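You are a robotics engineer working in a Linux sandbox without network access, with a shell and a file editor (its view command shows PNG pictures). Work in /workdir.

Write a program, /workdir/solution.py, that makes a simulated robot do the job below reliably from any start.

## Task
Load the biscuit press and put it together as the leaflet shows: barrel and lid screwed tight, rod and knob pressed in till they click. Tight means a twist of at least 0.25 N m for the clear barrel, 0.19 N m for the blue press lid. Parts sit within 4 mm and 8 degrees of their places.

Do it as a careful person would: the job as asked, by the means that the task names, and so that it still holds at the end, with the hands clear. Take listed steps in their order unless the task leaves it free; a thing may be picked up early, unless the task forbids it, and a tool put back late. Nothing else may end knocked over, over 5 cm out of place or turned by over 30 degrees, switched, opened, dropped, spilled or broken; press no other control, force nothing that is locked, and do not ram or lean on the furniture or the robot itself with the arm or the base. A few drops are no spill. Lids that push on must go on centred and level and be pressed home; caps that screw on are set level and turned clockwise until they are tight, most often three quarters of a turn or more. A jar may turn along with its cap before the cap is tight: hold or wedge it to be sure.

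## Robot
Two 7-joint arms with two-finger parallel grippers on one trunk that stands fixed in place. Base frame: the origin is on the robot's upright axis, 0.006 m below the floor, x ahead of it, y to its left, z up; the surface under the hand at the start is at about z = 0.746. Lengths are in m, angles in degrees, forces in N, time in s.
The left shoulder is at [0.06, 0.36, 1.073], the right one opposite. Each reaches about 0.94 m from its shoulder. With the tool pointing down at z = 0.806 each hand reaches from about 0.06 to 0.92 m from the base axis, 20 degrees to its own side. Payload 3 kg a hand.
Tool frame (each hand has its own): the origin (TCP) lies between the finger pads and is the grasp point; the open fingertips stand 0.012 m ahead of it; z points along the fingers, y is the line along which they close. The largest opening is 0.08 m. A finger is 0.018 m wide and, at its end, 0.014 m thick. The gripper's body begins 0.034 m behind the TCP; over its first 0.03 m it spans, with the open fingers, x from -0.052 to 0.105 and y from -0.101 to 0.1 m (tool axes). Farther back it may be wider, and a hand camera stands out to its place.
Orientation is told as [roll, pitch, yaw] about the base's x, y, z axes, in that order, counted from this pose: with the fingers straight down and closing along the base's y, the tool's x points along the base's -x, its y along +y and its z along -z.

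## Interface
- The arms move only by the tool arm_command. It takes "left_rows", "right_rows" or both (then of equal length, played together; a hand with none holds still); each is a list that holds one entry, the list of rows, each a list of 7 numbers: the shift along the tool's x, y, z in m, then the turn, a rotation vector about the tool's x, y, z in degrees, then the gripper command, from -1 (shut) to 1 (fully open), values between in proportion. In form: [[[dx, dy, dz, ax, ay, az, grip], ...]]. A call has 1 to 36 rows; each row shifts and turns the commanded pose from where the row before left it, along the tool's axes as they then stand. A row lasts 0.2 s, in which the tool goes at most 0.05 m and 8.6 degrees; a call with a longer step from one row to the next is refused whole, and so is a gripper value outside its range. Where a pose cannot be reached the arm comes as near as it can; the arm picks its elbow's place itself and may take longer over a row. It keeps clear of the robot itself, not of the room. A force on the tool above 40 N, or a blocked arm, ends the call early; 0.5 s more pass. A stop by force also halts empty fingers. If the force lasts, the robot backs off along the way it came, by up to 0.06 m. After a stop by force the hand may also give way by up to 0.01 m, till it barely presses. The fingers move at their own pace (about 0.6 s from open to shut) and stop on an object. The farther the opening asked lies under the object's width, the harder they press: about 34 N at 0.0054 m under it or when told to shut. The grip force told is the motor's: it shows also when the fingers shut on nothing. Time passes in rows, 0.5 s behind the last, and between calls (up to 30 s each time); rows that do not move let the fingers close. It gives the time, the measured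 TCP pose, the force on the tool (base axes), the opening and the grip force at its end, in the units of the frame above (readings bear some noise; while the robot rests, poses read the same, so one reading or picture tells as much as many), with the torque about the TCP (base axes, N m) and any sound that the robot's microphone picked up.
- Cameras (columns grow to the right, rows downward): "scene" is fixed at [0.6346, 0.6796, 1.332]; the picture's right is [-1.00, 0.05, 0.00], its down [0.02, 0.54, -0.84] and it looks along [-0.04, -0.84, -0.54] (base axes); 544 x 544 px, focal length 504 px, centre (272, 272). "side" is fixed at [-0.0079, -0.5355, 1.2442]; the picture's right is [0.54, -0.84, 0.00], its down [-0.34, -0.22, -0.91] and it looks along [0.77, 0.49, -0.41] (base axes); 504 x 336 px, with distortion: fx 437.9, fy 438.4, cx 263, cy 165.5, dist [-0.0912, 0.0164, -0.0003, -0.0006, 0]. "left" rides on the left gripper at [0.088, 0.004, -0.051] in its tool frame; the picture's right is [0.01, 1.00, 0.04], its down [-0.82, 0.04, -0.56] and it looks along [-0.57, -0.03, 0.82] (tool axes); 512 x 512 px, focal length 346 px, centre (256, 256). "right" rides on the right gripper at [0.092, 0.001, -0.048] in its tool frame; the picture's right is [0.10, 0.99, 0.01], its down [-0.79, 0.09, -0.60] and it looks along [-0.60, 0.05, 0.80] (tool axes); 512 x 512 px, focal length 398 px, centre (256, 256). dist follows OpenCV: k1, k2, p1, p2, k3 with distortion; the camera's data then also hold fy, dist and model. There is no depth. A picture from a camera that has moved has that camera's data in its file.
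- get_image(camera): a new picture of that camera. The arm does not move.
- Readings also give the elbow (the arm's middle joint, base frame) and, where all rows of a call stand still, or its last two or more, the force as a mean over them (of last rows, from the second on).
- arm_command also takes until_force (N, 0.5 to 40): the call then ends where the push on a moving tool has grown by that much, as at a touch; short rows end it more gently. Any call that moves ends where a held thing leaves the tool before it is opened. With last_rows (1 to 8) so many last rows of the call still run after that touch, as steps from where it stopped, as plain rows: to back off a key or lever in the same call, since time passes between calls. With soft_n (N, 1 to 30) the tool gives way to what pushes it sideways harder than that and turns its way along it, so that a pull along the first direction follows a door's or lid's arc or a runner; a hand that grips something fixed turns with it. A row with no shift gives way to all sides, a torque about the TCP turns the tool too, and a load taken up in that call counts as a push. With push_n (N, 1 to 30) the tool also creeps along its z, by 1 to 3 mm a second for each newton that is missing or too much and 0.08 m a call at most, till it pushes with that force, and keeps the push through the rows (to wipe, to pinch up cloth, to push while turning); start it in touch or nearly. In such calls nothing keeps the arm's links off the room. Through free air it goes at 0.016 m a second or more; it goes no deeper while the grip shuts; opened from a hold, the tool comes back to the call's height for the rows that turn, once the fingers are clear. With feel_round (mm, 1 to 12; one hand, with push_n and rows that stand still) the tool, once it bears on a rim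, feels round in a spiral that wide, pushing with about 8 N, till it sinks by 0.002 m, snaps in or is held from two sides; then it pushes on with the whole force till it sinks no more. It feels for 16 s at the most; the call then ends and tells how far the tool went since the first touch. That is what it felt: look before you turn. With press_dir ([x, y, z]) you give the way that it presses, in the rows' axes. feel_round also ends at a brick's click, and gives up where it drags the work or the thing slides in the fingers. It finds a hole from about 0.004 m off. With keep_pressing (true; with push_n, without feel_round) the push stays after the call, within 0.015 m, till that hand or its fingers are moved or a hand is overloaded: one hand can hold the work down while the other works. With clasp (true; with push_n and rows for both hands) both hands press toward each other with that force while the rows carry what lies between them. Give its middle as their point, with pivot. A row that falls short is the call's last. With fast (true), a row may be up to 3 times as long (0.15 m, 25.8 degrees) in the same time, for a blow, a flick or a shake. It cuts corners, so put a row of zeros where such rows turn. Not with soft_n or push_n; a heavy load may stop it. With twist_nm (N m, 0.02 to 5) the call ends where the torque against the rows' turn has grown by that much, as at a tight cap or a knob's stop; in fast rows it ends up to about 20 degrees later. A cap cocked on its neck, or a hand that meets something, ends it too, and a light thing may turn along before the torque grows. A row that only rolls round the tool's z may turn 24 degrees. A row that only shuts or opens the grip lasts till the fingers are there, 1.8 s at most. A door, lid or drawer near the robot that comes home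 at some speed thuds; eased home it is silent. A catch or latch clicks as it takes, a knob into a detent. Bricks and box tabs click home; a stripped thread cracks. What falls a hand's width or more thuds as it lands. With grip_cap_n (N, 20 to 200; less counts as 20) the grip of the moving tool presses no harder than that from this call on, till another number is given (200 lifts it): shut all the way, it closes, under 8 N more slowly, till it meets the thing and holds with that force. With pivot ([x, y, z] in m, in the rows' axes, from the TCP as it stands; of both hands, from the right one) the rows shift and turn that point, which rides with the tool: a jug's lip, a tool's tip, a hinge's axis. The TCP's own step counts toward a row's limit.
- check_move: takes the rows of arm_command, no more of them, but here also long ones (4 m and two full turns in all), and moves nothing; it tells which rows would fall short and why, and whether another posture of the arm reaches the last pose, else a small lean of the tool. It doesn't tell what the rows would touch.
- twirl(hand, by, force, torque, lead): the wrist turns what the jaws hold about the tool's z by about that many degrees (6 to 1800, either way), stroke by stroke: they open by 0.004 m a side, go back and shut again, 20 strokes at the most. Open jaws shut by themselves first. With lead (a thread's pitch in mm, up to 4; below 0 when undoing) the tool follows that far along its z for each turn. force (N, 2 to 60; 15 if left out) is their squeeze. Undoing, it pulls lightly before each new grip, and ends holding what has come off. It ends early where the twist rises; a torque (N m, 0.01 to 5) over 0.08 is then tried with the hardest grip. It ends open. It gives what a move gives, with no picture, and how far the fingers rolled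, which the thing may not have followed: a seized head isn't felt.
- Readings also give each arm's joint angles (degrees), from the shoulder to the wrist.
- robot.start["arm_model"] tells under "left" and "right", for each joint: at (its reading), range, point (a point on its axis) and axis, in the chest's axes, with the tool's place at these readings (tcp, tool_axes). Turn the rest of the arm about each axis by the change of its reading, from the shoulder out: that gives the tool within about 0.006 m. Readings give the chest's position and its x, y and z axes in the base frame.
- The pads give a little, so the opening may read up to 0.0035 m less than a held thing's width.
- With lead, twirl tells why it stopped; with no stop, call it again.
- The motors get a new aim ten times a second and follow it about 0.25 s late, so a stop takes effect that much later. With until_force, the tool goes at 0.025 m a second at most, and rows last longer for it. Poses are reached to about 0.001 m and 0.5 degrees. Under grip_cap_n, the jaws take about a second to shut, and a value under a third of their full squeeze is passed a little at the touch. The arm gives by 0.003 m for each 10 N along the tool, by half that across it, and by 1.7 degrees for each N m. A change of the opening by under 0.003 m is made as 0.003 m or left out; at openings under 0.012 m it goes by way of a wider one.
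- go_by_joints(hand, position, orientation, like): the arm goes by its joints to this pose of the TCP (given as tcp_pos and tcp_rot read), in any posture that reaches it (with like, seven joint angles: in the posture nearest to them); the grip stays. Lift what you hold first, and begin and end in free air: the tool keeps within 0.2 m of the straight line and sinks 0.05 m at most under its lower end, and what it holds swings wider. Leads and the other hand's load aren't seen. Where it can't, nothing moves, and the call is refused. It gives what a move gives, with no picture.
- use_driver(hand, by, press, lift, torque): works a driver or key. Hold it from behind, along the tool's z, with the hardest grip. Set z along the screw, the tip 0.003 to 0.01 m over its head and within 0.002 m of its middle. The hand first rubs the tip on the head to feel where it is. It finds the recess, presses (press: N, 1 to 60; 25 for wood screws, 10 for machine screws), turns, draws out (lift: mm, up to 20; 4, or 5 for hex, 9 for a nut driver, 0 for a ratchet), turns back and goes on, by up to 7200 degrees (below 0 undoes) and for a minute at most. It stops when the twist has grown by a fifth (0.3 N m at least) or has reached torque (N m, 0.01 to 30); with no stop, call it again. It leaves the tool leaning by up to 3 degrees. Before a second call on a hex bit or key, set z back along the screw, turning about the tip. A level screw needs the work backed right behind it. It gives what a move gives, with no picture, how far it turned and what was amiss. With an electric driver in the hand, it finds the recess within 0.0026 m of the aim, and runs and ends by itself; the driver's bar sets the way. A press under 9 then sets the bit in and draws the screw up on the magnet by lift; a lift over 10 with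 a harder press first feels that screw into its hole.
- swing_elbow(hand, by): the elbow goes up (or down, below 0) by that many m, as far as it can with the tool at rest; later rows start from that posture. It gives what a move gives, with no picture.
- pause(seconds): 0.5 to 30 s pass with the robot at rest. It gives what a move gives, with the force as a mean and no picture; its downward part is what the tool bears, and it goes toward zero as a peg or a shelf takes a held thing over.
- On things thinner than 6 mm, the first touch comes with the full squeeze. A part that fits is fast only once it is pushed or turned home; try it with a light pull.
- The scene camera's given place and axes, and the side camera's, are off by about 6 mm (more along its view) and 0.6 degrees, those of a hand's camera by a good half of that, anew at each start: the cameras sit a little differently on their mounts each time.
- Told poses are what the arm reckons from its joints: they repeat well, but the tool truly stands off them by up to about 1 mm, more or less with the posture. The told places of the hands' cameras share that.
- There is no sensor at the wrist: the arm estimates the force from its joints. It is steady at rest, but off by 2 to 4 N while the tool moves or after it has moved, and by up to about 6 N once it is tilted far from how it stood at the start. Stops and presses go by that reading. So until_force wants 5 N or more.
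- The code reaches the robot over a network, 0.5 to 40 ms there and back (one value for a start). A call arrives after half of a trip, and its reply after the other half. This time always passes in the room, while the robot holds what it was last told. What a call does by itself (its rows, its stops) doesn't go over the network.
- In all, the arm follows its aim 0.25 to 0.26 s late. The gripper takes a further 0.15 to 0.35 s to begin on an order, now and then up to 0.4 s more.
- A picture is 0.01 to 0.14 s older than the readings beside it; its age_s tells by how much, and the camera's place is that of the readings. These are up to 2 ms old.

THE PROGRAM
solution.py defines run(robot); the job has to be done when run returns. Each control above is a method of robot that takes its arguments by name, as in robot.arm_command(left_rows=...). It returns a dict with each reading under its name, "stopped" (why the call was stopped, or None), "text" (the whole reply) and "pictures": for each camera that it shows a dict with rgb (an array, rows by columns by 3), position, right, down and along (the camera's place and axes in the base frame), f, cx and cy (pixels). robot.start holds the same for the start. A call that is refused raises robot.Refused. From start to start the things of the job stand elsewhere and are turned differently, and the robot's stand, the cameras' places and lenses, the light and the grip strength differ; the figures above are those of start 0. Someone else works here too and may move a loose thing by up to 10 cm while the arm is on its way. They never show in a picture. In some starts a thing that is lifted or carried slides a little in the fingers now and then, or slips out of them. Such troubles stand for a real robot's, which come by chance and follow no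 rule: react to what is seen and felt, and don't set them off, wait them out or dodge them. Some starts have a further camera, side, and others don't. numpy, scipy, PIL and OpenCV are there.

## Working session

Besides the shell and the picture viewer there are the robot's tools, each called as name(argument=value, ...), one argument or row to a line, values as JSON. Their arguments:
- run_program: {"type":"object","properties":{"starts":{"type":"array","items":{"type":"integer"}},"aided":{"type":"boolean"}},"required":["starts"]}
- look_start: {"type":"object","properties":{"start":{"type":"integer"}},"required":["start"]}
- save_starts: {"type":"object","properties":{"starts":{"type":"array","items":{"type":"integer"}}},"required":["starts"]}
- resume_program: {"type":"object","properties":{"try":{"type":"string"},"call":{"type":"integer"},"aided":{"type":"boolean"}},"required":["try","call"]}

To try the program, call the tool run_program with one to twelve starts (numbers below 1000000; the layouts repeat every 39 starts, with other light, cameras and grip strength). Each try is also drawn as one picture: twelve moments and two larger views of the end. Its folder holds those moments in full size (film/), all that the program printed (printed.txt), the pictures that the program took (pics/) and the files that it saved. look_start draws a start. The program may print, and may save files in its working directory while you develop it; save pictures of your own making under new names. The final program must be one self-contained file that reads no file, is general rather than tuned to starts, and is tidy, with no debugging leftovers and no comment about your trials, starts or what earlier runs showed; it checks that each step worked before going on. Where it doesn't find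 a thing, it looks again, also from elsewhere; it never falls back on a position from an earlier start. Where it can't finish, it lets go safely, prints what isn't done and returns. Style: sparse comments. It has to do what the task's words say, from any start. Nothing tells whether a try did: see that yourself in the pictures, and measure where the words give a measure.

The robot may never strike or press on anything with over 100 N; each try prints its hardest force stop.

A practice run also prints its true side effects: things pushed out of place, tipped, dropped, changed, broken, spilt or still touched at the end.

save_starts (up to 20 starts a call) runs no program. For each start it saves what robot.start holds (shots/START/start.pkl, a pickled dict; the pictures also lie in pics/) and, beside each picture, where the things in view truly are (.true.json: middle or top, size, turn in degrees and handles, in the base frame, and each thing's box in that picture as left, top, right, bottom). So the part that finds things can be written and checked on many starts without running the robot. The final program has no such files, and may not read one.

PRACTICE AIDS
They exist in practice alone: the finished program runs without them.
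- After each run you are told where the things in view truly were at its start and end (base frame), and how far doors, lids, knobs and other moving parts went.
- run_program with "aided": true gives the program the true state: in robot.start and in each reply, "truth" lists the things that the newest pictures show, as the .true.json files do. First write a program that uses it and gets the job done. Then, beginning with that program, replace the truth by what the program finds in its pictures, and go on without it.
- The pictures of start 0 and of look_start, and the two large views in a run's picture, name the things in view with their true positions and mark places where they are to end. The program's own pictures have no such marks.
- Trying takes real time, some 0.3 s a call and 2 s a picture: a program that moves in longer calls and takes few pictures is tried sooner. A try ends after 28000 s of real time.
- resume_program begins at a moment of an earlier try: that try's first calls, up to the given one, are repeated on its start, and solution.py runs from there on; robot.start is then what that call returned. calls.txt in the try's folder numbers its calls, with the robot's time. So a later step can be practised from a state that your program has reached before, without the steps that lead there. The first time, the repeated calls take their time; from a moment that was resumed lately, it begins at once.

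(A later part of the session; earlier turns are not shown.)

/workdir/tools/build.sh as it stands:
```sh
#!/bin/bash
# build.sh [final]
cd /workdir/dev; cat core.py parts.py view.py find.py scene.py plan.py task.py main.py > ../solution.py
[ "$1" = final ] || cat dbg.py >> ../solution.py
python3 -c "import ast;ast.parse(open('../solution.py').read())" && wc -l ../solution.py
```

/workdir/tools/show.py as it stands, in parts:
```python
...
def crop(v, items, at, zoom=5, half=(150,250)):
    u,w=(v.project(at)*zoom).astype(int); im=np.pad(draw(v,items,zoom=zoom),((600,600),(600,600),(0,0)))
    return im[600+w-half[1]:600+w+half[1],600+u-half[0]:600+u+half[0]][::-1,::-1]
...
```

run_program(
  starts=[5006,5007,5008,5009,5010,5011,5012,5013,5014,5015,5016,5017],
)

```text
start 5006: the program ran to its end; ended at 1865 s after 979 calls; force stops 0; side effects: none; picture: runs/076_start5006/film.png
truly, at the start (base frame, m): press foot middle [0.704, -0.217, 0.745], turned -61.0 degrees; star disc middle [0.591, 0.107, 0.765], turned 107.0 degrees; chilled dough log middle [0.751, 0.146, 0.773], turned 96.0 degrees; white piston middle [0.545, -0.291, 0.747], turned 150.0 degrees; red dosing collar middle [0.854, 0.001, 0.742], turned -76.0 degrees; black cross handle middle [0.673, -0.046, 0.741], turned 119.0 degrees; clear barrel middle [0.748, 0.031, 0.757], turned 139.0 degrees; piston rod middle [0.598, 0.039, 0.783], turned 178.0 degrees; blue press lid middle [0.579, -0.146, 0.746], turned 108.0 degrees; blue end knob middle [0.635, -0.053, 0.742], turned 141.0 degrees; parts holder middle [0.596, 0.079, 0.748], turned -87.0 degrees; red lollipop middle [0.82, 0.228, 0.773], turned -104.0 degrees; biscuit fence middle [0.766, 0.262, 0.758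], turned -104.0 degrees; biscuit chimney middle [0.685, 0.388, 0.753], turned -69.0 degrees; biscuit tree middle [0.837, 0.298, 0.774], turned -104.0 degrees; biscuit fence middle [0.79, 0.359, 0.758], turned -104.0 degrees
truly, at the end (base frame, m): press foot middle [0.462, 0.001, 0.745], turned -82.0 degrees; star disc middle [0.462, 0.0, 0.746], turned 57.0 degrees; chilled dough log middle [0.463, 0.0, 0.788], turned 18.0 degrees; white piston middle [0.462, 0.001, 0.842], turned -133.0 degrees; red dosing collar middle [0.462, 0.001, 0.873], turned 3.0 degrees; black cross handle middle [0.462, 0.001, 0.914], turned 180.0 degrees; clear barrel middle [0.462, 0.001, 0.798], turned -103.0 degrees; piston rod middle [0.462, 0.001, 0.886], turned 112.0 degrees; blue press lid middle [0.462, 0.001, 0.851], turned 127.0 degrees; blue end knob middle [0.462, 0.001, 0.932], turned 155.0 degrees; biscuit chimney middle [0.685, 0.388, 0.753], turned -69.0 degrees
The press is loaded and put together.

start 5007: the program did not end by itself; ended at 81 s after 110 calls; force stops 0; side effects: none; picture: runs/076_start5007/film.png
truly, at the start (base frame, m): press foot middle [0.611, -0.283, 0.754], turned 94.0 degrees; star disc middle [0.616, -0.045, 0.775], turned 113.0 degrees; chilled dough log middle [0.846, -0.263, 0.783], turned 75.0 degrees; white piston middle [0.774, -0.423, 0.756], turned -173.0 degrees; red dosing collar middle [0.828, -0.081, 0.75], turned 134.0 degrees; black cross handle middle [0.83, -0.526, 0.749], turned 66.0 degrees; clear barrel middle [0.83, -0.183, 0.766], turned 11.0 degrees; piston rod middle [0.608, -0.121, 0.794], turned 100.0 degrees; blue press lid middle [0.596, -0.37, 0.755], turned 72.0 degrees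; blue end knob middle [0.745, -0.205, 0.751], turned -4.0 degrees; parts holder middle [0.609, -0.079, 0.757], turned -92.0 degrees; biscuit chimney middle [0.759, 0.252, 0.76], turned -92.0 degrees; biscuit fence middle [0.896, 0.117, 0.764], turned -67.0 degrees; biscuit fence middle [0.86, 0.203, 0.764], turned -67.0 degrees; red lollipop middle [0.955, 0.121, 0.778], turned -67.0 degrees; biscuit rack middle [0.904, 0.171, 0.749], turned -67.0 degrees
truly, at the end (base frame, m): press foot middle [0.611, -0.283, 0.754], turned 94.0 degrees; star disc middle [0.616, -0.045, 0.775], turned 113.0 degrees; chilled dough log middle [0.846, -0.263, 0.783], turned 75.0 degrees; white piston middle [0.774, -0.423, 0.756], turned -173.0 degrees; red dosing collar middle [0.828, -0.081, 0.75], turned 134.0 degrees; black cross handle middle [0.83, -0.526, 0.749], turned 66.0 degrees; clear barrel middle [0.83, -0.183, 0.766], turned 11.0 degrees; piston rod middle [0.608, -0.121, 0.794], turned 100.0 degrees; blue press lid middle [0.596, -0.37, 0.755], turned 72.0 degrees; blue end knob middle [0.745, -0.205, 0.751], turned -4.0 degrees

start 5008: the program ran to its end; ended at 1878 s after 1267 calls; force stops 0; side effects: none; picture: runs/076_start5008/film.png
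truly, at the start (base frame, m): press foot middle [0.724, 0.113, 0.751], turned -169.0 degrees; star disc middle [0.715, 0.332, 0.771], turned 99.0 degrees; chilled dough log middle [0.577, 0.252, 0.779], turned 159.0 degrees; white piston middle [0.751, -0.004, 0.753], turned 1.0 degrees; red dosing collar middle [0.818, 0.127, 0.748], turned 150.0 degrees; black cross handle middle [0.611, -0.076, 0.746], turned 46.0 degrees; clear barrel middle [0.62, 0.064, 0.763], turned 179.0 degrees; piston rod middle [0.71, 0.259, 0.789], turned 79.0 degrees; blue press lid middle [0.625, -0.228, 0.752], turned -152.0 degrees; blue end knob middle [0.846, 0.197, 0.748], turned 145.0 degrees; parts holder middle [0.711, 0.299, 0.754], turned -92.0 degrees; biscuit chimney middle [0.73, 0.545, 0.757], turned -101.0 degrees; biscuit fence middle [0.872, 0.473, 0.762], turned -52.0 degrees
truly, at the end (base frame, m): press foot middle [0.459, -0.013, 0.751], turned -176.0 degrees; star disc middle [0.459, -0.012, 0.752], turned -23.0 degrees; chilled dough log middle [0.46, -0.013, 0.794], turned 83.0 degrees; white piston middle [0.459, -0.013, 0.849], turned 73.0 degrees; red dosing collar middle [0.459, -0.013, 0.88], turned 59.0 degrees; black cross handle middle [0.459, -0.013, 0.922], turned 174.0 degrees; clear barrel middle [0.459, -0.013, 0.804], turned 20.0 degrees; piston rod middle [0.459, -0.013, 0.893], turned -130.0 degrees; blue press lid middle [0.459, -0.013, 0.858], turned 139.0 degrees; blue end knob middle [0.459, -0.013, 0.94], turned 151.0 degrees
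Trouble while trying to click in the rod: the rod slipped out of the fingers
Trouble while trying to click on the knob: the knob slipped out of the fingers
The press is loaded and put together.

start 5009: the program ran to its end; ended at 2176 s after 1585 calls; force stops 0; side effects: none; picture: runs/076_start5009/film.png
truly, at the start (base frame, m): press foot middle [0.873, -0.077, 0.747], turned 97.0 degrees; star disc middle [0.617, 0.025, 0.768], turned 27.0 degrees; chilled dough log middle [0.731, 0.141, 0.776], turned 56.0 degrees; white piston middle [0.681, -0.121, 0.749], turned 18.0 degrees; red dosing collar middle [0.762, -0.09, 0.743], turned -145.0 degrees; black cross handle middle [0.77, -0.203, 0.742], turned 159.0 degrees; clear barrel middle [0.777, 0.021, 0.759], turned -173.0 degrees; piston rod middle [0.572, -0.04, 0.787], turned 170.0 degrees; blue press lid middle [0.602, -0.298, 0.748], turned 155.0 degrees; blue end knob middle [0.709, -0.081, 0.744], turned 17.0 degrees; parts holder middle [0.596, -0.005, 0.75], turned -124.0 degrees; biscuit chimney middle [0.754, 0.33, 0.752], turned -101.0 degrees; biscuit fence middle [0.847, 0.185, 0.758], turned -104.0 degrees
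truly, at the end (base frame, m): press foot middle [0.461, -0.117, 0.747], turned 165.0 degrees; star disc middle [0.461, -0.116, 0.748], turned -84.0 degrees; chilled dough log middle [0.463, -0.117, 0.792], turned -25.0 degrees; white piston middle [0.461, -0.117, 0.849], turned 59.0 degrees; red dosing collar middle [0.461, -0.117, 0.882], turned -31.0 degrees; black cross handle middle [0.461, -0.117, 0.925], turned 180.0 degrees; clear barrel middle [0.461, -0.117, 0.802], turned 51.0 degrees; piston rod middle [0.461, -0.117, 0.895], turned -121.0 degrees; blue press lid middle [0.461, -0.117, 0.858], turned 176.0 degrees; blue end knob middle [0.461, -0.117, 0.944], turned 88.0 degrees
Trouble while trying to screw in the barrel: the barrel slipped out of the fingers
Trouble while trying to screw in the barrel: the barrel does not go in
Trouble while trying to screw on the lid: the lid slipped out of the fingers
The press is loaded and put together.

start 5010: the program ran to its end; ended at 1362 s after 1172 calls; force stops 4, the hardest at 51 N; side effects: none; picture: runs/076_start5010/film.png
truly, at the start (base frame, m): press foot middle [0.73, 0.106, 0.754], turned -175.0 degrees; star disc middle [0.61, 0.172, 0.775], turned -75.0 degrees; chilled dough log middle [0.714, -0.074, 0.782], turned -170.0 degrees; white piston middle [0.511, -0.267, 0.755], turned -16.0 degrees; red dosing collar middle [0.538, -0.071, 0.75], turned -104.0 degrees; black cross handle middle [0.718, -0.008, 0.749], turned -9.0 degrees; clear barrel middle [0.475, -0.056, 0.766], turned 99.0 degrees; piston rod middle [0.59, 0.095, 0.793], turned -140.0 degrees; blue press lid middle [0.523, -0.151, 0.754], turned -172.0 degrees; blue end knob middle [0.407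, 0.095, 0.75], turned -59.0 degrees; parts holder middle [0.599, 0.136, 0.757], turned -102.0 degrees; biscuit chimney middle [0.556, 0.386, 0.761], turned -100.0 degrees; biscuit fence middle [0.709, 0.375, 0.764], turned -54.0 degrees; biscuit fence middle [0.765, 0.298, 0.764], turned -54.0 degrees; biscuit rack middle [0.76, 0.353, 0.749], turned -54.0 degrees; red lollipop middle [0.822, 0.316, 0.778], turned -54.0 degrees
truly, at the end (base frame, m): press foot middle [0.336, -0.055, 0.754], turned -175.0 degrees; star disc middle [0.336, -0.054, 0.755], turned -180.0 degrees; chilled dough log middle [0.714, -0.074, 0.782], turned -170.0 degrees; white piston middle [0.511, -0.267, 0.755], turned -16.0 degrees; red dosing collar middle [0.538, -0.071, 0.75], turned -104.0 degrees; black cross handle middle [0.718, -0.008, 0.749], turned -9.0 degrees; clear barrel middle [0.511, -0.175, 0.793], turned -39.0 degrees; piston rod middle [0.59, 0.095, 0.793], turned -140.0 degrees; blue press lid middle [0.511, -0.175, 0.854], turned 75.0 degrees; blue end knob middle [0.407, 0.095, 0.75], turned -59.0 degrees; biscuit chimney middle [0.556, 0.386, 0.761], turned -100.0 degrees; biscuit fence middle [0.709, 0.375, 0.764], turned -54.0 degrees; biscuit tree middle [0.74, 0.43, 0.779], turned -54.0 degrees
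Trouble while trying to screw in the barrel: the right arm stopped on its way
Trouble while trying to screw in the barrel: the barrel is not where it was seen
Trouble while trying to screw in the barrel: the barrel is not where it was seen
Trouble while trying to screw in the barrel: the barrel is not where it was seen
Trouble while trying to screw in the barrel: the barrel is not to be seen
Trouble while trying to screw in the barrel: the barrel is not where it was seen
Trouble while trying to screw in the barrel: the barrel is not where it was seen
Trouble while trying to screw in the barrel: the barrel is not to be seen
Not done: screw in the barrel, load the dough, put in the piston, click in the rod, screw on the lid, slip on the collar, slip on the handle, click on the knob

start 5011: the program ran to its end; ended at 1797 s after 1255 calls; force stops 0; side effects: none; picture: runs/076_start5011/film.png
truly, at the start (base frame, m): press foot middle [0.527, -0.035, 0.754], turned 162.0 degrees; star disc middle [0.581, 0.317, 0.775], turned -86.0 degrees; chilled dough log middle [0.785, 0.398, 0.783], turned -100.0 degrees; white piston middle [0.491, 0.08, 0.756], turned 116.0 degrees; red dosing collar middle [0.57, 0.157, 0.751], turned 107.0 degrees; black cross handle middle [0.798, 0.183, 0.75], turned -116.0 degrees; clear barrel middle [0.783, 0.005, 0.766], turned 25.0 degrees; piston rod middle [0.591, 0.247, 0.793], turned -146.0 degrees; blue press lid middle [0.666, -0.17, 0.755], turned 56.0 degrees; blue end knob middle [0.706, 0.124, 0.751], turned -29.0 degrees; parts holder middle [0.582, 0.287, 0.757], turned -78.0 degrees; biscuit chimney middle [0.6, 0.511, 0.76], turned -118.0 degrees; biscuit fence middle [0.692, 0.49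, 0.765], turned -78.0 degrees; red lollipop middle [0.75, 0.484, 0.779], turned -78.0 degrees; biscuit fence middle [0.672, 0.582, 0.765], turned -78.0 degrees; biscuit rack middle [0.709, 0.542, 0.75], turned -78.0 degrees
truly, at the end (base frame, m): press foot middle [0.435, -0.071, 0.754], turned 140.0 degrees; star disc middle [0.435, -0.071, 0.755], turned 122.0 degrees; chilled dough log middle [0.435, -0.071, 0.798], turned -163.0 degrees; white piston middle [0.435, -0.071, 0.854], turned 35.0 degrees; red dosing collar middle [0.435, -0.071, 0.886], turned 107.0 degrees; black cross handle middle [0.434, -0.071, 0.928], turned -167.0 degrees; clear barrel middle [0.435, -0.071, 0.808], turned -65.0 degrees; piston rod middle [0.435, -0.071, 0.899], turned 134.0 degrees; blue press lid middle [0.435, -0.071, 0.863], turned -87.0 degrees; blue end knob middle [0.435, -0.071, 0.946], turned -100.0 degrees; biscuit chimney middle [0.6, 0.511, 0.76], turned -118.0 degrees; parts holder middle [0.582, 0.287, 0.757], turned -78.0 degrees; biscuit fence middle [0.692, 0.49, 0.765], turned -78.0 degrees; biscuit fence middle [0.672, 0.582, 0.765], turned -78.0 degrees; red lollipop middle [0.75, 0.484, 0.779], turned -78.0 degrees
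Trouble while trying to screw in the barrel: the lid slipped out of the fingers
Trouble while trying to screw in the barrel: the barrel slipped out of the fingers
The press is loaded and put together.

start 5012: the program ran to its end; ended at 1462 s after 915 calls; force stops 0; side effects: none; picture: runs/076_start5012/film.png
truly, at the start (base frame, m): press foot middle [0.803, -0.152, 0.76], turned 177.0 degrees; star disc middle [0.518, 0.12, 0.78], turned -135.0 degrees; chilled dough log middle [0.58, -0.12, 0.788], turned -175.0 degrees; white piston middle [0.779, -0.323, 0.761], turned -60.0 degrees; red dosing collar middle [0.819, 0.026, 0.756], turned -90.0 degrees; black cross handle middle [0.721, -0.046, 0.755], turned 136.0 degrees; clear barrel middle [0.681, 0.167, 0.771], turned 130.0 degrees; piston rod middle [0.507, 0.047, 0.798], turned 118.0 degrees; blue press lid middle [0.623, -0.045, 0.76], turned -141.0 degrees; blue end knob middle [0.663, -0.091, 0.756], turned 157.0 degrees; parts holder middle [0.515, 0.087, 0.763], turned -102.0 degrees; biscuit chimney middle [0.586, 0.429, 0.766], turned -129.0 degrees; biscuit fence middle [0.746, 0.321, 0.771], turned -82.0 degrees; red lollipop middle [0.806, 0.31, 0.786], turned -82.0 degrees; biscuit fence middle [0.732, 0.418, 0.771], turned -82.0 degrees; biscuit rack middle [0.768, 0.374, 0.755], turned -82.0 degrees
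truly, at the end (base frame, m): press foot middle [0.431, -0.062, 0.76], turned 152.0 degrees; star disc middle [0.432, -0.062, 0.761], turned -175.0 degrees; chilled dough log middle [0.433, -0.062, 0.803], turned -123.0 degrees; white piston middle [0.431, -0.063, 0.859], turned 10.0 degrees; red dosing collar middle [0.431, -0.063, 0.891], turned -150.0 degrees; black cross handle middle [0.431, -0.063, 0.934], turned -179.0 degrees; clear barrel middle [0.431, -0.062, 0.814], turned -99.0 degrees; piston rod middle [0.431, -0.063, 0.905], turned 20.0 degrees; blue press lid middle [0.431, -0.062, 0.869], turned -102.0 degrees; blue end knob middle [0.431, -0.063, 0.952], turned -131.0 degrees; biscuit chimney middle [0.586, 0.429, 0.766], turned -129.0 degrees; biscuit fence middle [0.732, 0.418, 0.771], turned -82.0 degrees
The press is loaded and put together.

start 5013: the program ran to its end; ended at 2065 s after 1739 calls; force stops 0; side effects: none; picture: runs/076_start5013/film.png
truly, at the start (base frame, m): press foot middle [0.816, -0.078, 0.746], turned 21.0 degrees; star disc middle [0.583, -0.031, 0.765], turned -74.0 degrees; chilled dough log middle [0.749, -0.008, 0.772], turned -40.0 degrees; white piston middle [0.69, -0.486, 0.747], turned -96.0 degrees; red dosing collar middle [0.62, -0.334, 0.743], turned 111.0 degrees; black cross handle middle [0.483, -0.388, 0.742], turned -98.0 degrees; clear barrel middle [0.693, -0.22, 0.757], turned 16.0 degrees; piston rod middle [0.556, -0.098, 0.782], turned -169.0 degrees; blue press lid middle [0.528, -0.452, 0.746], turned -6.0 degrees; blue end knob middle [0.587, -0.255, 0.743], turned -39.0 degrees; parts holder middle [0.569, -0.062, 0.749], turned -110.0 degrees; biscuit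 fence middle [0.778, 0.086, 0.757], turned -83.0 degrees; biscuit fence middle [0.767, 0.179, 0.757], turned -83.0 degrees; red lollipop middle [0.836, 0.074, 0.771], turned -83.0 degrees; biscuit chimney middle [0.704, 0.298, 0.752], turned -106.0 degrees; biscuit rack middle [0.801, 0.136, 0.742], turned -83.0 degrees
truly, at the end (base frame, m): press foot middle [0.493, 0.249, 0.746], turned -78.0 degrees; star disc middle [0.493, 0.248, 0.747], turned -13.0 degrees; chilled dough log middle [0.751, -0.009, 0.772], turned -44.0 degrees; white piston middle [0.69, -0.486, 0.747], turned -96.0 degrees; red dosing collar middle [0.599, -0.375, 0.743], turned 53.0 degrees; black cross handle middle [0.483, -0.388, 0.742], turned -98.0 degrees; clear barrel middle [0.493, 0.249, 0.796], turned 165.0 degrees; piston rod middle [0.556, -0.098, 0.782], turned -169.0 degrees; blue press lid middle [0.527, -0.453, 0.746], turned -66.0 degrees; blue end knob middle [0.587, -0.255, 0.743], turned -39.0 degrees
Trouble while trying to lay in the star disc: the disc did not lie flat in the foot
Trouble while trying to lay in the star disc: the disc did not lie flat in the foot
Trouble while trying to screw in the barrel: the barrel is not where it was seen
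Trouble while trying to load the dough: the fingers missed the dough
Trouble while trying to load the dough: the dough is not where it was seen
Trouble while trying to load the dough: the dough is not where it was seen
Trouble while trying to load the dough: the fingers missed the dough
Trouble while trying to load the dough: the dough is not where it was seen
Trouble while trying to load the dough: the dough is not where it was seen
Trouble while trying to load the dough: the dough is not where it was seen
Trouble while trying to load the dough: the dough is not where it was seen
Not done: load the dough, put in the piston, click in the rod, screw on the lid, slip on the collar, slip on the handle, click on the knob

start 5014: the program ran to its end; ended at 1483 s after 957 calls; force stops 0; side effects: none; picture: runs/076_start5014/film.png
truly, at the start (base frame, m): press foot middle [0.838, -0.244, 0.76], turned 78.0 degrees; star disc middle [0.645, 0.269, 0.78], turned -74.0 degrees; chilled dough log middle [0.9, 0.205, 0.787], turned -77.0 degrees; white piston middle [0.754, 0.16, 0.762], turned -67.0 degrees; red dosing collar middle [0.706, -0.089, 0.757], turned 146.0 degrees; black cross handle middle [0.604, -0.078, 0.756], turned 156.0 degrees; clear barrel middle [0.684, 0.08, 0.772], turned -163.0 degrees; piston rod middle [0.676, 0.209, 0.797], turned -38.0 degrees; blue press lid middle [0.799, -0.056, 0.761], turned 177.0 degrees; blue end knob middle [0.839, 0.067, 0.757], turned 141.0 degrees; parts holder middle [0.655, 0.242, 0.763], turned -58.0 degrees; biscuit chimney middle [0.664, 0.462, 0.768], turned -118.0 degrees; biscuit fence middle [0.746, 0.427, 0.772], turned -74.0 degrees; red lollipop middle [0.807, 0.423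, 0.786], turned -74.0 degrees
truly, at the end (base frame, m): press foot middle [0.486, 0.0, 0.76], turned 22.0 degrees; star disc middle [0.487, 0.0, 0.761], turned -100.0 degrees; chilled dough log middle [0.486, -0.002, 0.802], turned -161.0 degrees; white piston middle [0.487, -0.001, 0.855], turned -148.0 degrees; red dosing collar middle [0.487, 0.0, 0.885], turned -139.0 degrees; black cross handle middle [0.487, -0.001, 0.925], turned -180.0 degrees; clear barrel middle [0.486, 0.0, 0.812], turned 37.0 degrees; piston rod middle [0.487, -0.001, 0.898], turned -117.0 degrees; blue press lid middle [0.486, 0.0, 0.864], turned -58.0 degrees; blue end knob middle [0.487, -0.001, 0.943], turned 67.0 degrees; biscuit chimney middle [0.664, 0.462, 0.768], turned -118.0 degrees
The press is loaded and put together.

start 5015: the program ran to its end; ended at 2031 s after 1479 calls; force stops 0; side effects: none; picture: runs/076_start5015/film.png
truly, at the start (base frame, m): press foot middle [0.732, 0.354, 0.751], turned 85.0 degrees; star disc middle [0.656, 0.322, 0.77], turned -73.0 degrees; chilled dough log middle [0.74, 0.481, 0.777], turned -7.0 degrees; white piston middle [0.757, 0.26, 0.752], turned -78.0 degrees; red dosing collar middle [0.619, -0.107, 0.748], turned -52.0 degrees; black cross handle middle [0.755, 0.012, 0.747], turned 29.0 degrees; clear barrel middle [0.554, 0.121, 0.762], turned 10.0 degrees; piston rod middle [0.68, 0.258, 0.786], turned 35.0 degrees; blue press lid middle [0.778, 0.127, 0.752], turned -140.0 degrees; blue end knob middle [0.804, 0.191, 0.748], turned 73.0 degrees; biscuit chimney middle [0.538, 0.639, 0.757], turned -118.0 degrees; biscuit fence middle [0.664, 0.586, 0.764], turned -74.0 degrees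; red lollipop middle [0.726, 0.583, 0.779], turned -74.0 degrees; biscuit fence middle [0.637, 0.681, 0.764], turned -74.0 degrees; biscuit rack middle [0.679, 0.642, 0.748], turned -74.0 degrees; biscuit tree middle [0.707, 0.651, 0.78], turned -74.0 degrees
truly, at the end (base frame, m): press foot middle [0.456, -0.017, 0.751], turned 69.0 degrees; star disc middle [0.456, -0.017, 0.752], turned -136.0 degrees; chilled dough log middle [0.455, -0.017, 0.791], turned -53.0 degrees; white piston middle [0.455, -0.018, 0.842], turned 175.0 degrees; red dosing collar middle [0.456, -0.017, 0.871], turned 25.0 degrees; black cross handle middle [0.455, -0.017, 0.909], turned -1.0 degrees; clear barrel middle [0.456, -0.017, 0.8], turned 174.0 degrees; piston rod middle [0.455, -0.018, 0.883], turned -43.0 degrees; blue press lid middle [0.456, -0.017, 0.85], turned 74.0 degrees; blue end knob middle [0.455, -0.018, 0.926], turned 150.0 degrees; biscuit chimney middle [0.538, 0.639, 0.757], turned -118.0 degrees; biscuit fence middle [0.664, 0.586, 0.764], turned -74.0 degrees; parts holder middle [0.668, 0.294, 0.754], turned -71.0 degrees; red lollipop middle [0.726, 0.583, 0.779], turned -74.0 degrees
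Trouble while trying to stand the foot: the foot is not where it was put
Trouble while trying to click on the knob: the knob does not go in
The press is loaded and put together.

start 5016: the program ran to its end; ended at 2243 s after 1718 calls; force stops 0; side effects: none; picture: runs/076_start5016/film.png
truly, at the start (base frame, m): press foot middle [0.762, -0.024, 0.747], turned 112.0 degrees; star disc middle [0.606, 0.274, 0.769], turned -45.0 degrees; chilled dough log middle [0.66, -0.113, 0.777], turned -125.0 degrees; white piston middle [0.68, -0.243, 0.749], turned -172.0 degrees; red dosing collar middle [0.497, 0.153, 0.744], turned 60.0 degrees; black cross handle middle [0.573, 0.069, 0.743], turned 78.0 degrees; clear barrel middle [0.746, 0.086, 0.76], turned 61.0 degrees; piston rod middle [0.637, 0.2, 0.787], turned -89.0 degrees; blue press lid middle [0.76, 0.19, 0.748], turned 10.0 degrees; blue end knob middle [0.451, -0.076, 0.744], turned 117.0 degrees; parts holder middle [0.62, 0.239, 0.751], turned -67.0 degrees; red lollipop middle [0.731, 0.371, 0.773], turned -92.0 degrees; biscuit fence middle [0.675, 0.392, 0.758], turned -92.0 degrees; biscuit chimney middle [0.572, 0.435, 0.753], turned -67.0 degrees; biscuit tree middle [0.734, 0.44, 0.774], turned -92.0 degrees; biscuit rack middle [0.705, 0.439, 0.743], turned -92.0 degrees
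truly, at the end (base frame, m): press foot middle [0.487, 0.007, 0.747], turned 93.0 degrees; star disc middle [0.486, 0.007, 0.749], turned -109.0 degrees; chilled dough log middle [0.485, 0.008, 0.793], turned -61.0 degrees; white piston middle [0.487, 0.007, 0.85], turned -113.0 degrees; red dosing collar middle [0.486, 0.007, 0.883], turned -45.0 degrees; black cross handle middle [0.557, 0.071, 0.746], turned 85.0 degrees; clear barrel middle [0.487, 0.007, 0.803], turned -122.0 degrees; piston rod middle [0.487, 0.007, 0.897], turned -176.0 degrees; blue press lid middle [0.487, 0.007, 0.86], turned -147.0 degrees; blue end knob middle [0.451, -0.076, 0.744], turned 117.0 degrees; biscuit chimney middle [0.572, 0.435, 0.753], turned -67.0 degrees; biscuit fence middle [0.675, 0.392, 0.758], turned -92.0 degrees; biscuit fence middle [0.678, 0.488, 0.758], turned -92.0 degrees; red lollipop middle [0.731, 0.371, 0.773], turned -92.0 degrees; parts holder middle [0.62, 0.239, 0.751], turned -67.0 degrees; biscuit tree middle [0.734, 0.44, 0.774], turned -92.0 degrees
Trouble while trying to slip on the handle: the handle slipped out of the fingers
Trouble while trying to slip on the handle: the fingers missed the handle
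Trouble while trying to slip on the handle: something is in the fingers' way
Trouble while trying to slip on the handle: something is in the fingers' way
Trouble while trying to slip on the handle: the handle is not where it was seen
Trouble while trying to slip on the handle: something is in the fingers' way
Trouble while trying to slip on the handle: something is in the fingers' way
Trouble while trying to slip on the handle: the handle is not where it was seen
Not done: slip on the handle, click on the knob

start 5017: the program ran to its end; ended at 1302 s after 1116 calls; force stops 1, the hardest at 40 N; side effects: none; picture: runs/076_start5017/film.png
truly, at the start (base frame, m): press foot middle [0.583, 0.235, 0.754], turned -145.0 degrees; star disc middle [0.546, 0.405, 0.773], turned 99.0 degrees; chilled dough log middle [0.74, 0.384, 0.78], turned -9.0 degrees; white piston middle [0.487, 0.217, 0.756], turned -160.0 degrees; red dosing collar middle [0.711, 0.326, 0.751], turned 127.0 degrees; black cross handle middle [0.725, 0.049, 0.75], turned -153.0 degrees; clear barrel middle [0.778, 0.234, 0.765], turned -137.0 degrees; piston rod middle [0.558, 0.339, 0.789], turned -156.0 degrees; blue press lid middle [0.774, 0.135, 0.755], turned -159.0 degrees; blue end knob middle [0.633, 0.119, 0.751], turned 68.0 degrees; red lollipop middle [0.583, 0.531, 0.78], turned -113.0 degrees; parts holder middle [0.55, 0.375, 0.757], turned -79.0 degrees; biscuit fence middle [0.539, 0.57, 0.766], turned -113.0 degrees; biscuit tree middle [0.609, 0.593, 0.781], turned -113.0 degrees; biscuit rack middle [0.582, 0.602, 0.751], turned -113.0 degrees; biscuit fence middle [0.574, 0.656, 0.766], turned -113.0 degrees
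truly, at the end (base frame, m): press foot middle [0.479, -0.001, 0.754], turned -145.0 degrees; star disc middle [0.48, -0.001, 0.755], turned -31.0 degrees; chilled dough log middle [0.74, 0.384, 0.78], turned -9.0 degrees; white piston middle [0.487, 0.217, 0.756], turned -160.0 degrees; red dosing collar middle [0.711, 0.326, 0.751], turned 127.0 degrees; black cross handle middle [0.725, 0.049, 0.75], turned -153.0 degrees; clear barrel middle [0.583, 0.039, 0.789], turned 54.0 degrees; piston rod middle [0.558, 0.339, 0.789], turned -156.0 degrees; blue press lid middle [0.583, 0.039, 0.843], turned 86.0 degrees; blue end knob middle [0.633, 0.119, 0.751], turned 68.0 degrees; red lollipop middle [0.583, 0.531, 0.78], turned -113.0 degrees; parts holder middle [0.55, 0.375, 0.757], turned -79.0 degrees; biscuit fence middle [0.539, 0.57, 0.766], turned -113.0 degrees; biscuit tree middle [0.609, 0.593, 0.781], turned -113.0 degrees; biscuit rack middle [0.582, 0.602, 0.751], turned -113.0 degrees; biscuit chimney middle [0.466, 0.688, 0.76], turned -25.0 degrees
Trouble while trying to screw in the barrel: the lid slipped out of the fingers
Trouble while trying to screw in the barrel: the barrel is not where it was seen
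Trouble while trying to screw in the barrel: the barrel is not where it was seen
Trouble while trying to screw in the barrel: the barrel is not where it was seen
Trouble while trying to screw in the barrel: the barrel is not to be seen
Trouble while trying to screw in the barrel: the barrel is not where it was seen
Trouble while trying to screw in the barrel: the barrel is not where it was seen
Trouble while trying to screw in the barrel: the barrel is not where it was seen
Not done: screw in the barrel, load the dough, put in the piston, click in the rod, screw on the lid, slip on the collar, slip on the handle, click on the knob
```

```bash
cd /workdir; ls -la runs/076_start5007 runs/076_start5006 | cut -c20-; cat runs/076_start5007/printed.txt; tail -8 runs/076_start5007/calls.txt; ls runs/076_start5007/pics | tail -4; ls -la --time-style=full-iso runs/076_start50*/printed.txt | cut -c25-; free -m; nproc; sed -n 105,116p runs/076_start5006/calls.txt; sed -n 105,116p runs/076_start5012/calls.txt
```

```text
t agent    4096 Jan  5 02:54 .
t agent   12288 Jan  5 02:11 ..
t agent   23372 Jan  1  1970 calls.txt
t agent    4096 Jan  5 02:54 film
t agent 1091452 Jan  1  1970 film.png
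t agent   12288 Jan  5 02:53 pics
t agent      38 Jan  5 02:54 printed.txt
t agent  104975 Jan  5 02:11 solution.py



t agent    4096 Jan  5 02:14 .
t agent   12288 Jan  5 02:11 ..
t agent    2341 Jan  1  1970 calls.txt
t agent    4096 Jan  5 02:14 film
t agent 1151478 Jan  1  1970 film.png
t agent    4096 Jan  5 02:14 pics
t agent       0 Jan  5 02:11 printed.txt
t agent  104975 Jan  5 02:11 solution.py
103 77.7 s arm_command
104 77.7 s get_image
105 78.7 s arm_command
106 79.4 s arm_command
107 79.5 s get_image
108 80.5 s arm_command
109 81.2 s arm_command
110 81.2 s get_image
121_right.json
121_right.png
124_right.json
124_right.png
  38 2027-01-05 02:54:01.028540188 +0000 runs/076_start5006/printed.txt
   0 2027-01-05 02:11:28.112432510 +0000 runs/076_start5007/printed.txt
 194 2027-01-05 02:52:29.008536306 +0000 runs/076_start5008/printed.txt
 269 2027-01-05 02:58:02.964550392 +0000 runs/076_start5009/printed.txt
 791 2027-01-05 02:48:51.220527120 +0000 runs/076_start5010/printed.txt
 201 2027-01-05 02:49:14.668528109 +0000 runs/076_start5011/printed.txt
  38 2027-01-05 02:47:17.964523187 +0000 runs/076_start5012/printed.txt
 976 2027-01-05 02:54:14.480540755 +0000 runs/076_start5013/printed.txt
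  38 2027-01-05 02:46:48.528521946 +0000 runs/076_start5014/printed.txt
 178 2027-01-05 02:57:08.120548079 +0000 runs/076_start5015/printed.txt
 672 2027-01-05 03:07:34.028574479 +0000 runs/076_start5016/printed.txt
 800 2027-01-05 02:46:37.920521498 +0000 runs/076_start5017/printed.txt
               total        used        free      shared  buff/cache   available
Mem:            3984         331        3693          13         166        3653
Swap:              0           0           0
2
105 73.3 s arm_command
106 73.3 s get_image
107 74.2 s arm_command
108 75.0 s arm_command
109 75.0 s get_image
110 79.0 s arm_command
111 83.3 s arm_command
112 84.6 s arm_command
113 85.4 s arm_command
114 86.3 s arm_command
115 91.6 s arm_command
116 96.0 s arm_command
105 75.1 s arm_command
106 75.1 s get_image
107 76.1 s arm_command
108 76.8 s arm_command
109 76.8 s get_image
110 111.0 s arm_command
111 114.5 s arm_command
112 115.6 s arm_command
113 116.3 s arm_command
114 117.1 s arm_command
115 122.1 s arm_command
116 127.2 s arm_command
```

View /workdir/runs/076_start5007/film.png

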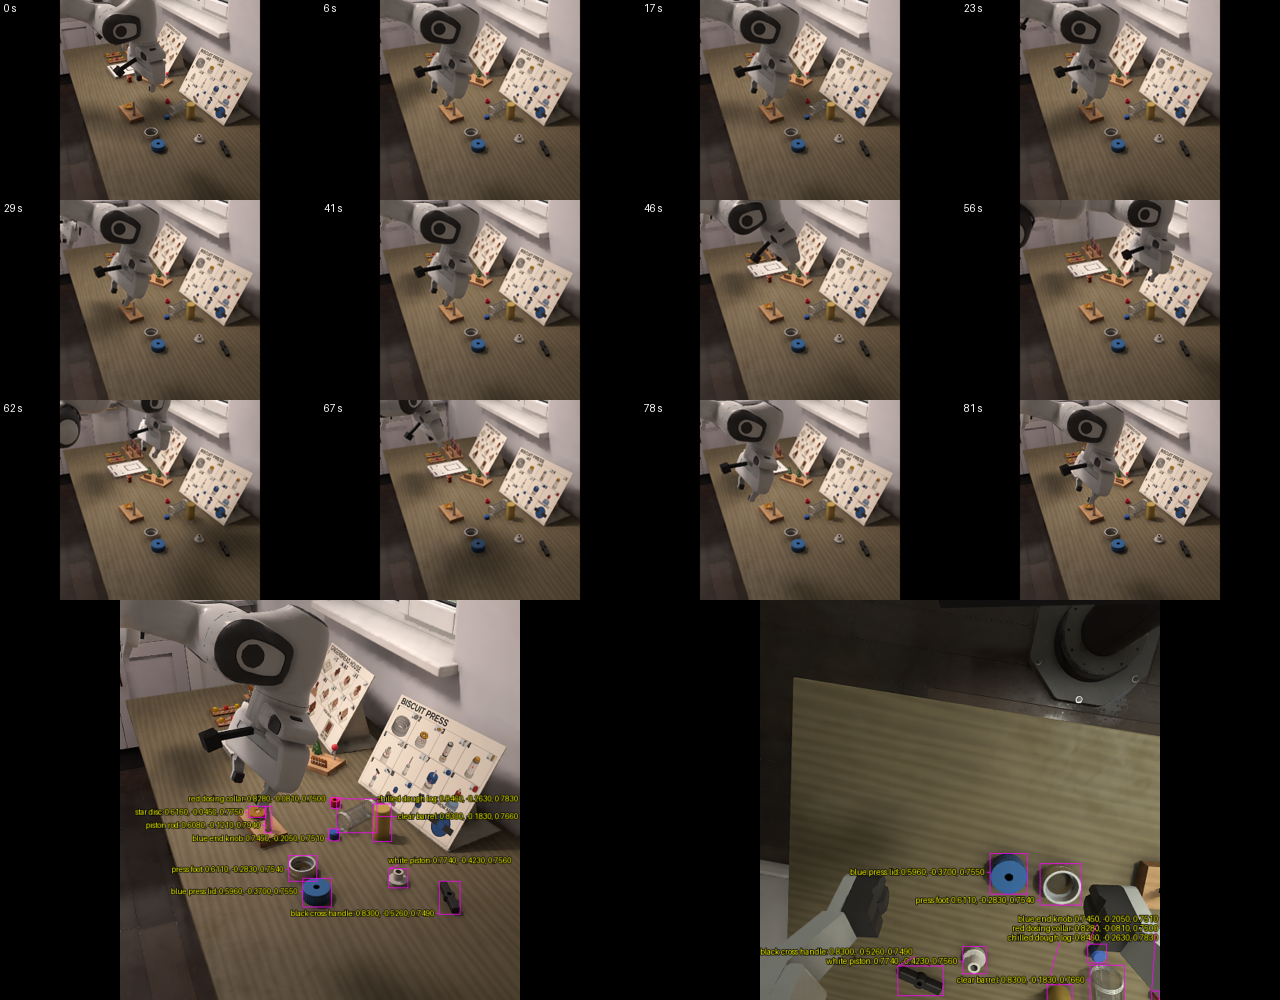

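```bash
cd /workdir && bash tools/build.sh && python3 - <<'EOF'
from PIL import Image
ims=[Image.open(f'/workdir/runs/076_start{s}/film.png').crop((100,600,540,1000)) for s in (5010,5013,5016,5017)]
o=Image.new('RGB',(880,800))
for i,m in enumerate(ims): o.paste(m,(440*(i%2),400*(i//2)))
o.save('/tmp/four.png')
EOF
```

```text
2245 ../solution.py
```

View /tmp/four.png

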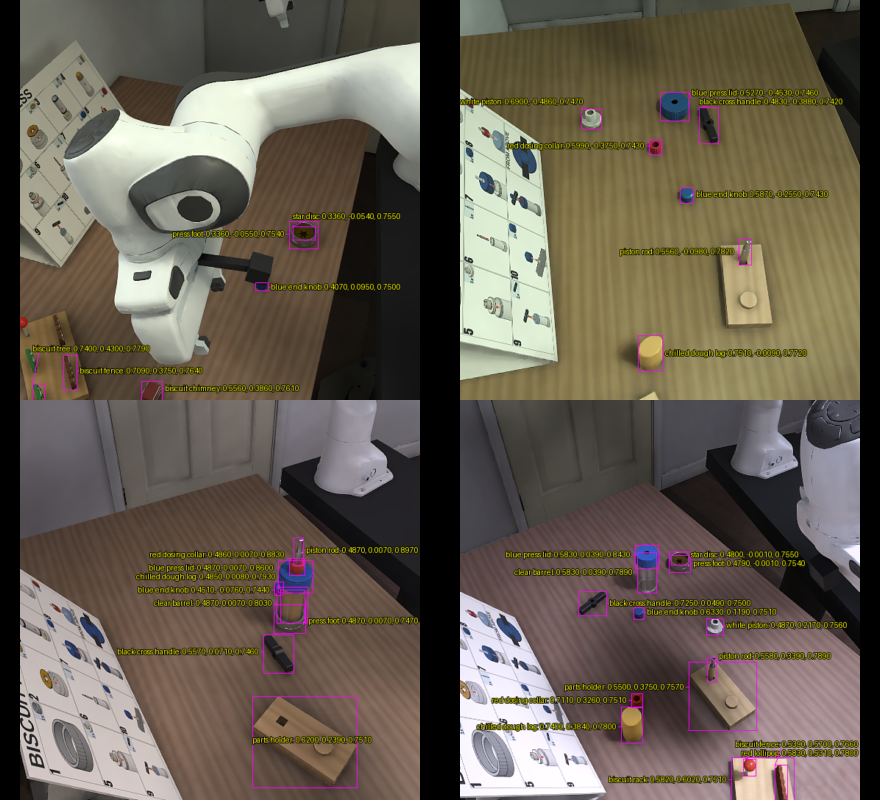

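run_program(
  starts=[5010,5013,5016,5017],
  aided=true,
)

```text
start 5010: the program ran to its end; ended at 1582 s after 1064 calls; force stops 0; side effects: none; picture: runs/077_start5010/film.png
truly, at the start (base frame, m): press foot middle [0.73, 0.106, 0.754], turned -175.0 degrees; star disc middle [0.61, 0.172, 0.775], turned -75.0 degrees; chilled dough log middle [0.714, -0.074, 0.782], turned -170.0 degrees; white piston middle [0.511, -0.267, 0.755], turned -16.0 degrees; red dosing collar middle [0.538, -0.071, 0.75], turned -104.0 degrees; black cross handle middle [0.718, -0.008, 0.749], turned -9.0 degrees; clear barrel middle [0.475, -0.056, 0.766], turned 99.0 degrees; piston rod middle [0.59, 0.095, 0.793], turned -140.0 degrees; blue press lid middle [0.523, -0.151, 0.754], turned -172.0 degrees; blue end knob middle [0.407, 0.095, 0.75], turned -59.0 degrees; parts holder middle [0.599, 0.136, 0.757], turned -102.0 degrees; biscuit chimney middle [0.556, 0.386, 0.761], turned -100.0 degrees; biscuit fence middle [0.709, 0.375, 0.764], turned -54.0 degrees; biscuit fence middle [0.765, 0.298, 0.764], turned -54.0 degrees; biscuit rack middle [0.76, 0.353, 0.749], turned -54.0 degrees; red lollipop middle [0.822, 0.316, 0.778], turned -54.0 degrees
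truly, at the end (base frame, m): press foot middle [0.335, -0.054, 0.754], turned 127.0 degrees; star disc middle [0.334, -0.054, 0.755], turned 151.0 degrees; chilled dough log middle [0.335, -0.056, 0.798], turned -98.0 degrees; white piston middle [0.335, -0.054, 0.855], turned 55.0 degrees; red dosing collar middle [0.335, -0.054, 0.887], turned -28.0 degrees; black cross handle middle [0.335, -0.054, 0.93], turned 0.0 degrees; clear barrel middle [0.335, -0.054, 0.809], turned -108.0 degrees; piston rod middle [0.335, -0.054, 0.901], turned 140.0 degrees; blue press lid middle [0.335, -0.054, 0.864], turned 139.0 degrees; blue end knob middle [0.335, -0.054, 0.949], turned -45.0 degrees; biscuit chimney middle [0.556, 0.386, 0.761], turned -100.0 degrees; biscuit fence middle [0.709, 0.375, 0.764], turned -54.0 degrees; biscuit tree middle [0.74, 0.43, 0.779], turned -54.0 degrees
Trouble while trying to stand the foot: the foot is not where it was put
The press is loaded and put together.

start 5013: the program ran to its end; ended at 1456 s after 963 calls; force stops 0; side effects: none; picture: runs/077_start5013/film.png
truly, at the start (base frame, m): press foot middle [0.816, -0.078, 0.746], turned 21.0 degrees; star disc middle [0.583, -0.031, 0.765], turned -74.0 degrees; chilled dough log middle [0.749, -0.008, 0.772], turned -40.0 degrees; white piston middle [0.69, -0.486, 0.747], turned -96.0 degrees; red dosing collar middle [0.62, -0.334, 0.743], turned 111.0 degrees; black cross handle middle [0.483, -0.388, 0.742], turned -98.0 degrees; clear barrel middle [0.693, -0.22, 0.757], turned 16.0 degrees; piston rod middle [0.556, -0.098, 0.782], turned -169.0 degrees; blue press lid middle [0.528, -0.452, 0.746], turned -6.0 degrees; blue end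 knob middle [0.587, -0.255, 0.743], turned -39.0 degrees; parts holder middle [0.569, -0.062, 0.749], turned -110.0 degrees; biscuit fence middle [0.778, 0.086, 0.757], turned -83.0 degrees; biscuit fence middle [0.767, 0.179, 0.757], turned -83.0 degrees; red lollipop middle [0.836, 0.074, 0.771], turned -83.0 degrees; biscuit chimney middle [0.704, 0.298, 0.752], turned -106.0 degrees; biscuit rack middle [0.801, 0.136, 0.742], turned -83.0 degrees
truly, at the end (base frame, m): press foot middle [0.469, 0.007, 0.746], turned -60.0 degrees; star disc middle [0.469, 0.007, 0.747], turned -110.0 degrees; chilled dough log middle [0.468, 0.006, 0.787], turned -4.0 degrees; white piston middle [0.469, 0.007, 0.839], turned -29.0 degrees; red dosing collar middle [0.47, 0.007, 0.869], turned -169.0 degrees; black cross handle middle [0.47, 0.007, 0.908], turned 180.0 degrees; clear barrel middle [0.469, 0.007, 0.796], turned -21.0 degrees; piston rod middle [0.469, 0.007, 0.881], turned -102.0 degrees; blue press lid middle [0.469, 0.007, 0.847], turned -70.0 degrees; blue end knob middle [0.469, 0.007, 0.925], turned 38.0 degrees
The press is loaded and put together.

start 5016: the program ran to its end; ended at 2967 s after 2401 calls; force stops 0; side effects: none; picture: runs/077_start5016/film.png
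truly, at the start (base frame, m): press foot middle [0.762, -0.024, 0.747], turned 112.0 degrees; star disc middle [0.606, 0.274, 0.769], turned -45.0 degrees; chilled dough log middle [0.66, -0.113, 0.777], turned -125.0 degrees; white piston middle [0.68, -0.243, 0.749], turned -172.0 degrees; red dosing collar middle [0.497, 0.153, 0.744], turned 60.0 degrees; black cross handle middle [0.573, 0.069, 0.743], turned 78.0 degrees; clear barrel middle [0.746, 0.086, 0.76], turned 61.0 degrees; piston rod middle [0.637, 0.2, 0.787], turned -89.0 degrees; blue press lid middle [0.76, 0.19, 0.748], turned 10.0 degrees; blue end knob middle [0.451, -0.076, 0.744], turned 117.0 degrees; parts holder middle [0.62, 0.239, 0.751], turned -67.0 degrees; red lollipop middle [0.731, 0.371, 0.773], turned -92.0 degrees; biscuit fence middle [0.675, 0.392, 0.758], turned -92.0 degrees; biscuit chimney middle [0.572, 0.435, 0.753], turned -67.0 degrees; biscuit tree middle [0.734, 0.44, 0.774], turned -92.0 degrees; biscuit rack middle [0.705, 0.439, 0.743], turned -92.0 degrees
truly, at the end (base frame, m): press foot middle [0.489, 0.01, 0.747], turned 67.0 degrees; star disc middle [0.489, 0.01, 0.749], turned -134.0 degrees; chilled dough log middle [0.488, 0.008, 0.793], turned -60.0 degrees; white piston middle [0.488, 0.01, 0.85], turned -52.0 degrees; red dosing collar middle [0.488, 0.01, 0.883], turned -60.0 degrees; black cross handle middle [0.488, 0.01, 0.927], turned -178.0 degrees; clear barrel middle [0.489, 0.01, 0.803], turned 153.0 degrees; piston rod middle [0.488, 0.01, 0.897], turned -175.0 degrees; blue press lid middle [0.489, 0.01, 0.86], turned -125.0 degrees; blue end knob middle [0.488, 0.01, 0.945], turned 117.0 degrees; biscuit chimney middle [0.572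, 0.435, 0.753], turned -67.0 degrees; biscuit fence middle [0.675, 0.392, 0.758], turned -92.0 degrees; biscuit fence middle [0.678, 0.488, 0.758], turned -92.0 degrees; red lollipop middle [0.731, 0.371, 0.773], turned -92.0 degrees; parts holder middle [0.62, 0.239, 0.751], turned -67.0 degrees; biscuit tree middle [0.734, 0.44, 0.774], turned -92.0 degrees
Trouble while trying to screw in the barrel: the barrel is not where it was seen
Trouble while trying to screw in the barrel: the barrel slipped out of the fingers
Trouble while trying to screw in the barrel: the lid slipped out of the fingers
Trouble while trying to screw in the barrel: the lid slipped out of the fingers
Trouble while trying to screw in the barrel: the lid slipped out of the fingers
Trouble while trying to screw in the barrel: the lid slipped out of the fingers
Trouble while trying to screw in the barrel: the lid slipped out of the fingers
Trouble while trying to put in the piston: the piston slipped out of the fingers
Trouble while trying to put in the piston: the piston slipped out of the fingers
Trouble while trying to put in the piston: the piston slipped out of the fingers
The press is loaded and put together.

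start 5017: the program ran to its end; ended at 1290 s after 1265 calls; force stops 0; side effects: none; picture: runs/077_start5017/film.png
truly, at the start (base frame, m): press foot middle [0.583, 0.235, 0.754], turned -145.0 degrees; star disc middle [0.546, 0.405, 0.773], turned 99.0 degrees; chilled dough log middle [0.74, 0.384, 0.78], turned -9.0 degrees; white piston middle [0.487, 0.217, 0.756], turned -160.0 degrees; red dosing collar middle [0.711, 0.326, 0.751], turned 127.0 degrees; black cross handle middle [0.725, 0.049, 0.75], turned -153.0 degrees; clear barrel middle [0.778, 0.234, 0.765], turned -137.0 degrees; piston rod middle [0.558, 0.339, 0.789], turned -156.0 degrees; blue press lid middle [0.774, 0.135, 0.755], turned -159.0 degrees; blue end knob middle [0.633, 0.119, 0.751], turned 68.0 degrees; red lollipop middle [0.583, 0.531, 0.78], turned -113.0 degrees; parts holder middle [0.55, 0.375, 0.757], turned -79.0 degrees; biscuit fence middle [0.539, 0.57, 0.766], turned -113.0 degrees; biscuit tree middle [0.609, 0.593, 0.781], turned -113.0 degrees; biscuit rack middle [0.582, 0.602, 0.751], turned -113.0 degrees; biscuit fence middle [0.574, 0.656, 0.766], turned -113.0 degrees
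truly, at the end (base frame, m): press foot middle [0.479, -0.002, 0.754], turned -147.0 degrees; star disc middle [0.48, -0.001, 0.755], turned -35.0 degrees; chilled dough log middle [0.431, 0.296, 0.78], turned -12.0 degrees; white piston middle [0.487, 0.217, 0.756], turned -160.0 degrees; red dosing collar middle [0.711, 0.326, 0.751], turned 127.0 degrees; black cross handle middle [0.725, 0.049, 0.75], turned -153.0 degrees; clear barrel middle [0.778, 0.234, 0.765], turned -137.0 degrees; piston rod middle [0.558, 0.339, 0.789], turned -156.0 degrees; blue press lid middle [0.774, 0.135, 0.755], turned -159.0 degrees; blue end knob middle [0.633, 0.119, 0.751], turned 68.0 degrees; red lollipop middle [0.583, 0.531, 0.78], turned -113.0 degrees; parts holder middle [0.55, 0.375, 0.757], turned -79.0 degrees; biscuit fence middle [0.539, 0.57, 0.766], turned -113.0 degrees; biscuit tree middle [0.609, 0.593, 0.781], turned -113.0 degrees; biscuit rack middle [0.582, 0.602, 0.751], turned -113.0 degrees; biscuit fence middle [0.574, 0.656, 0.766], turned -113.0 degrees
Trouble while trying to stand the foot: the foot slipped out of the fingers
Trouble while trying to lay in the star disc: the disc is not in its place
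Trouble while trying to lay in the star disc: the fingers missed the disc
Trouble while trying to lay in the star disc: the disc is not where it was seen
Trouble while trying to lay in the star disc: the disc is not where it was seen
Trouble while trying to lay in the star disc: the disc is not where it was seen
Trouble while trying to lay in the star disc: the fingers missed the disc
Trouble while trying to lay in the star disc: the disc cannot be taken
Trouble while trying to lay in the star disc: the disc is not to be seen
Not done: lay in the star disc, screw in the barrel, load the dough, put in the piston, click in the rod, screw on the lid, slip on the collar, slip on the handle, click on the knob
```

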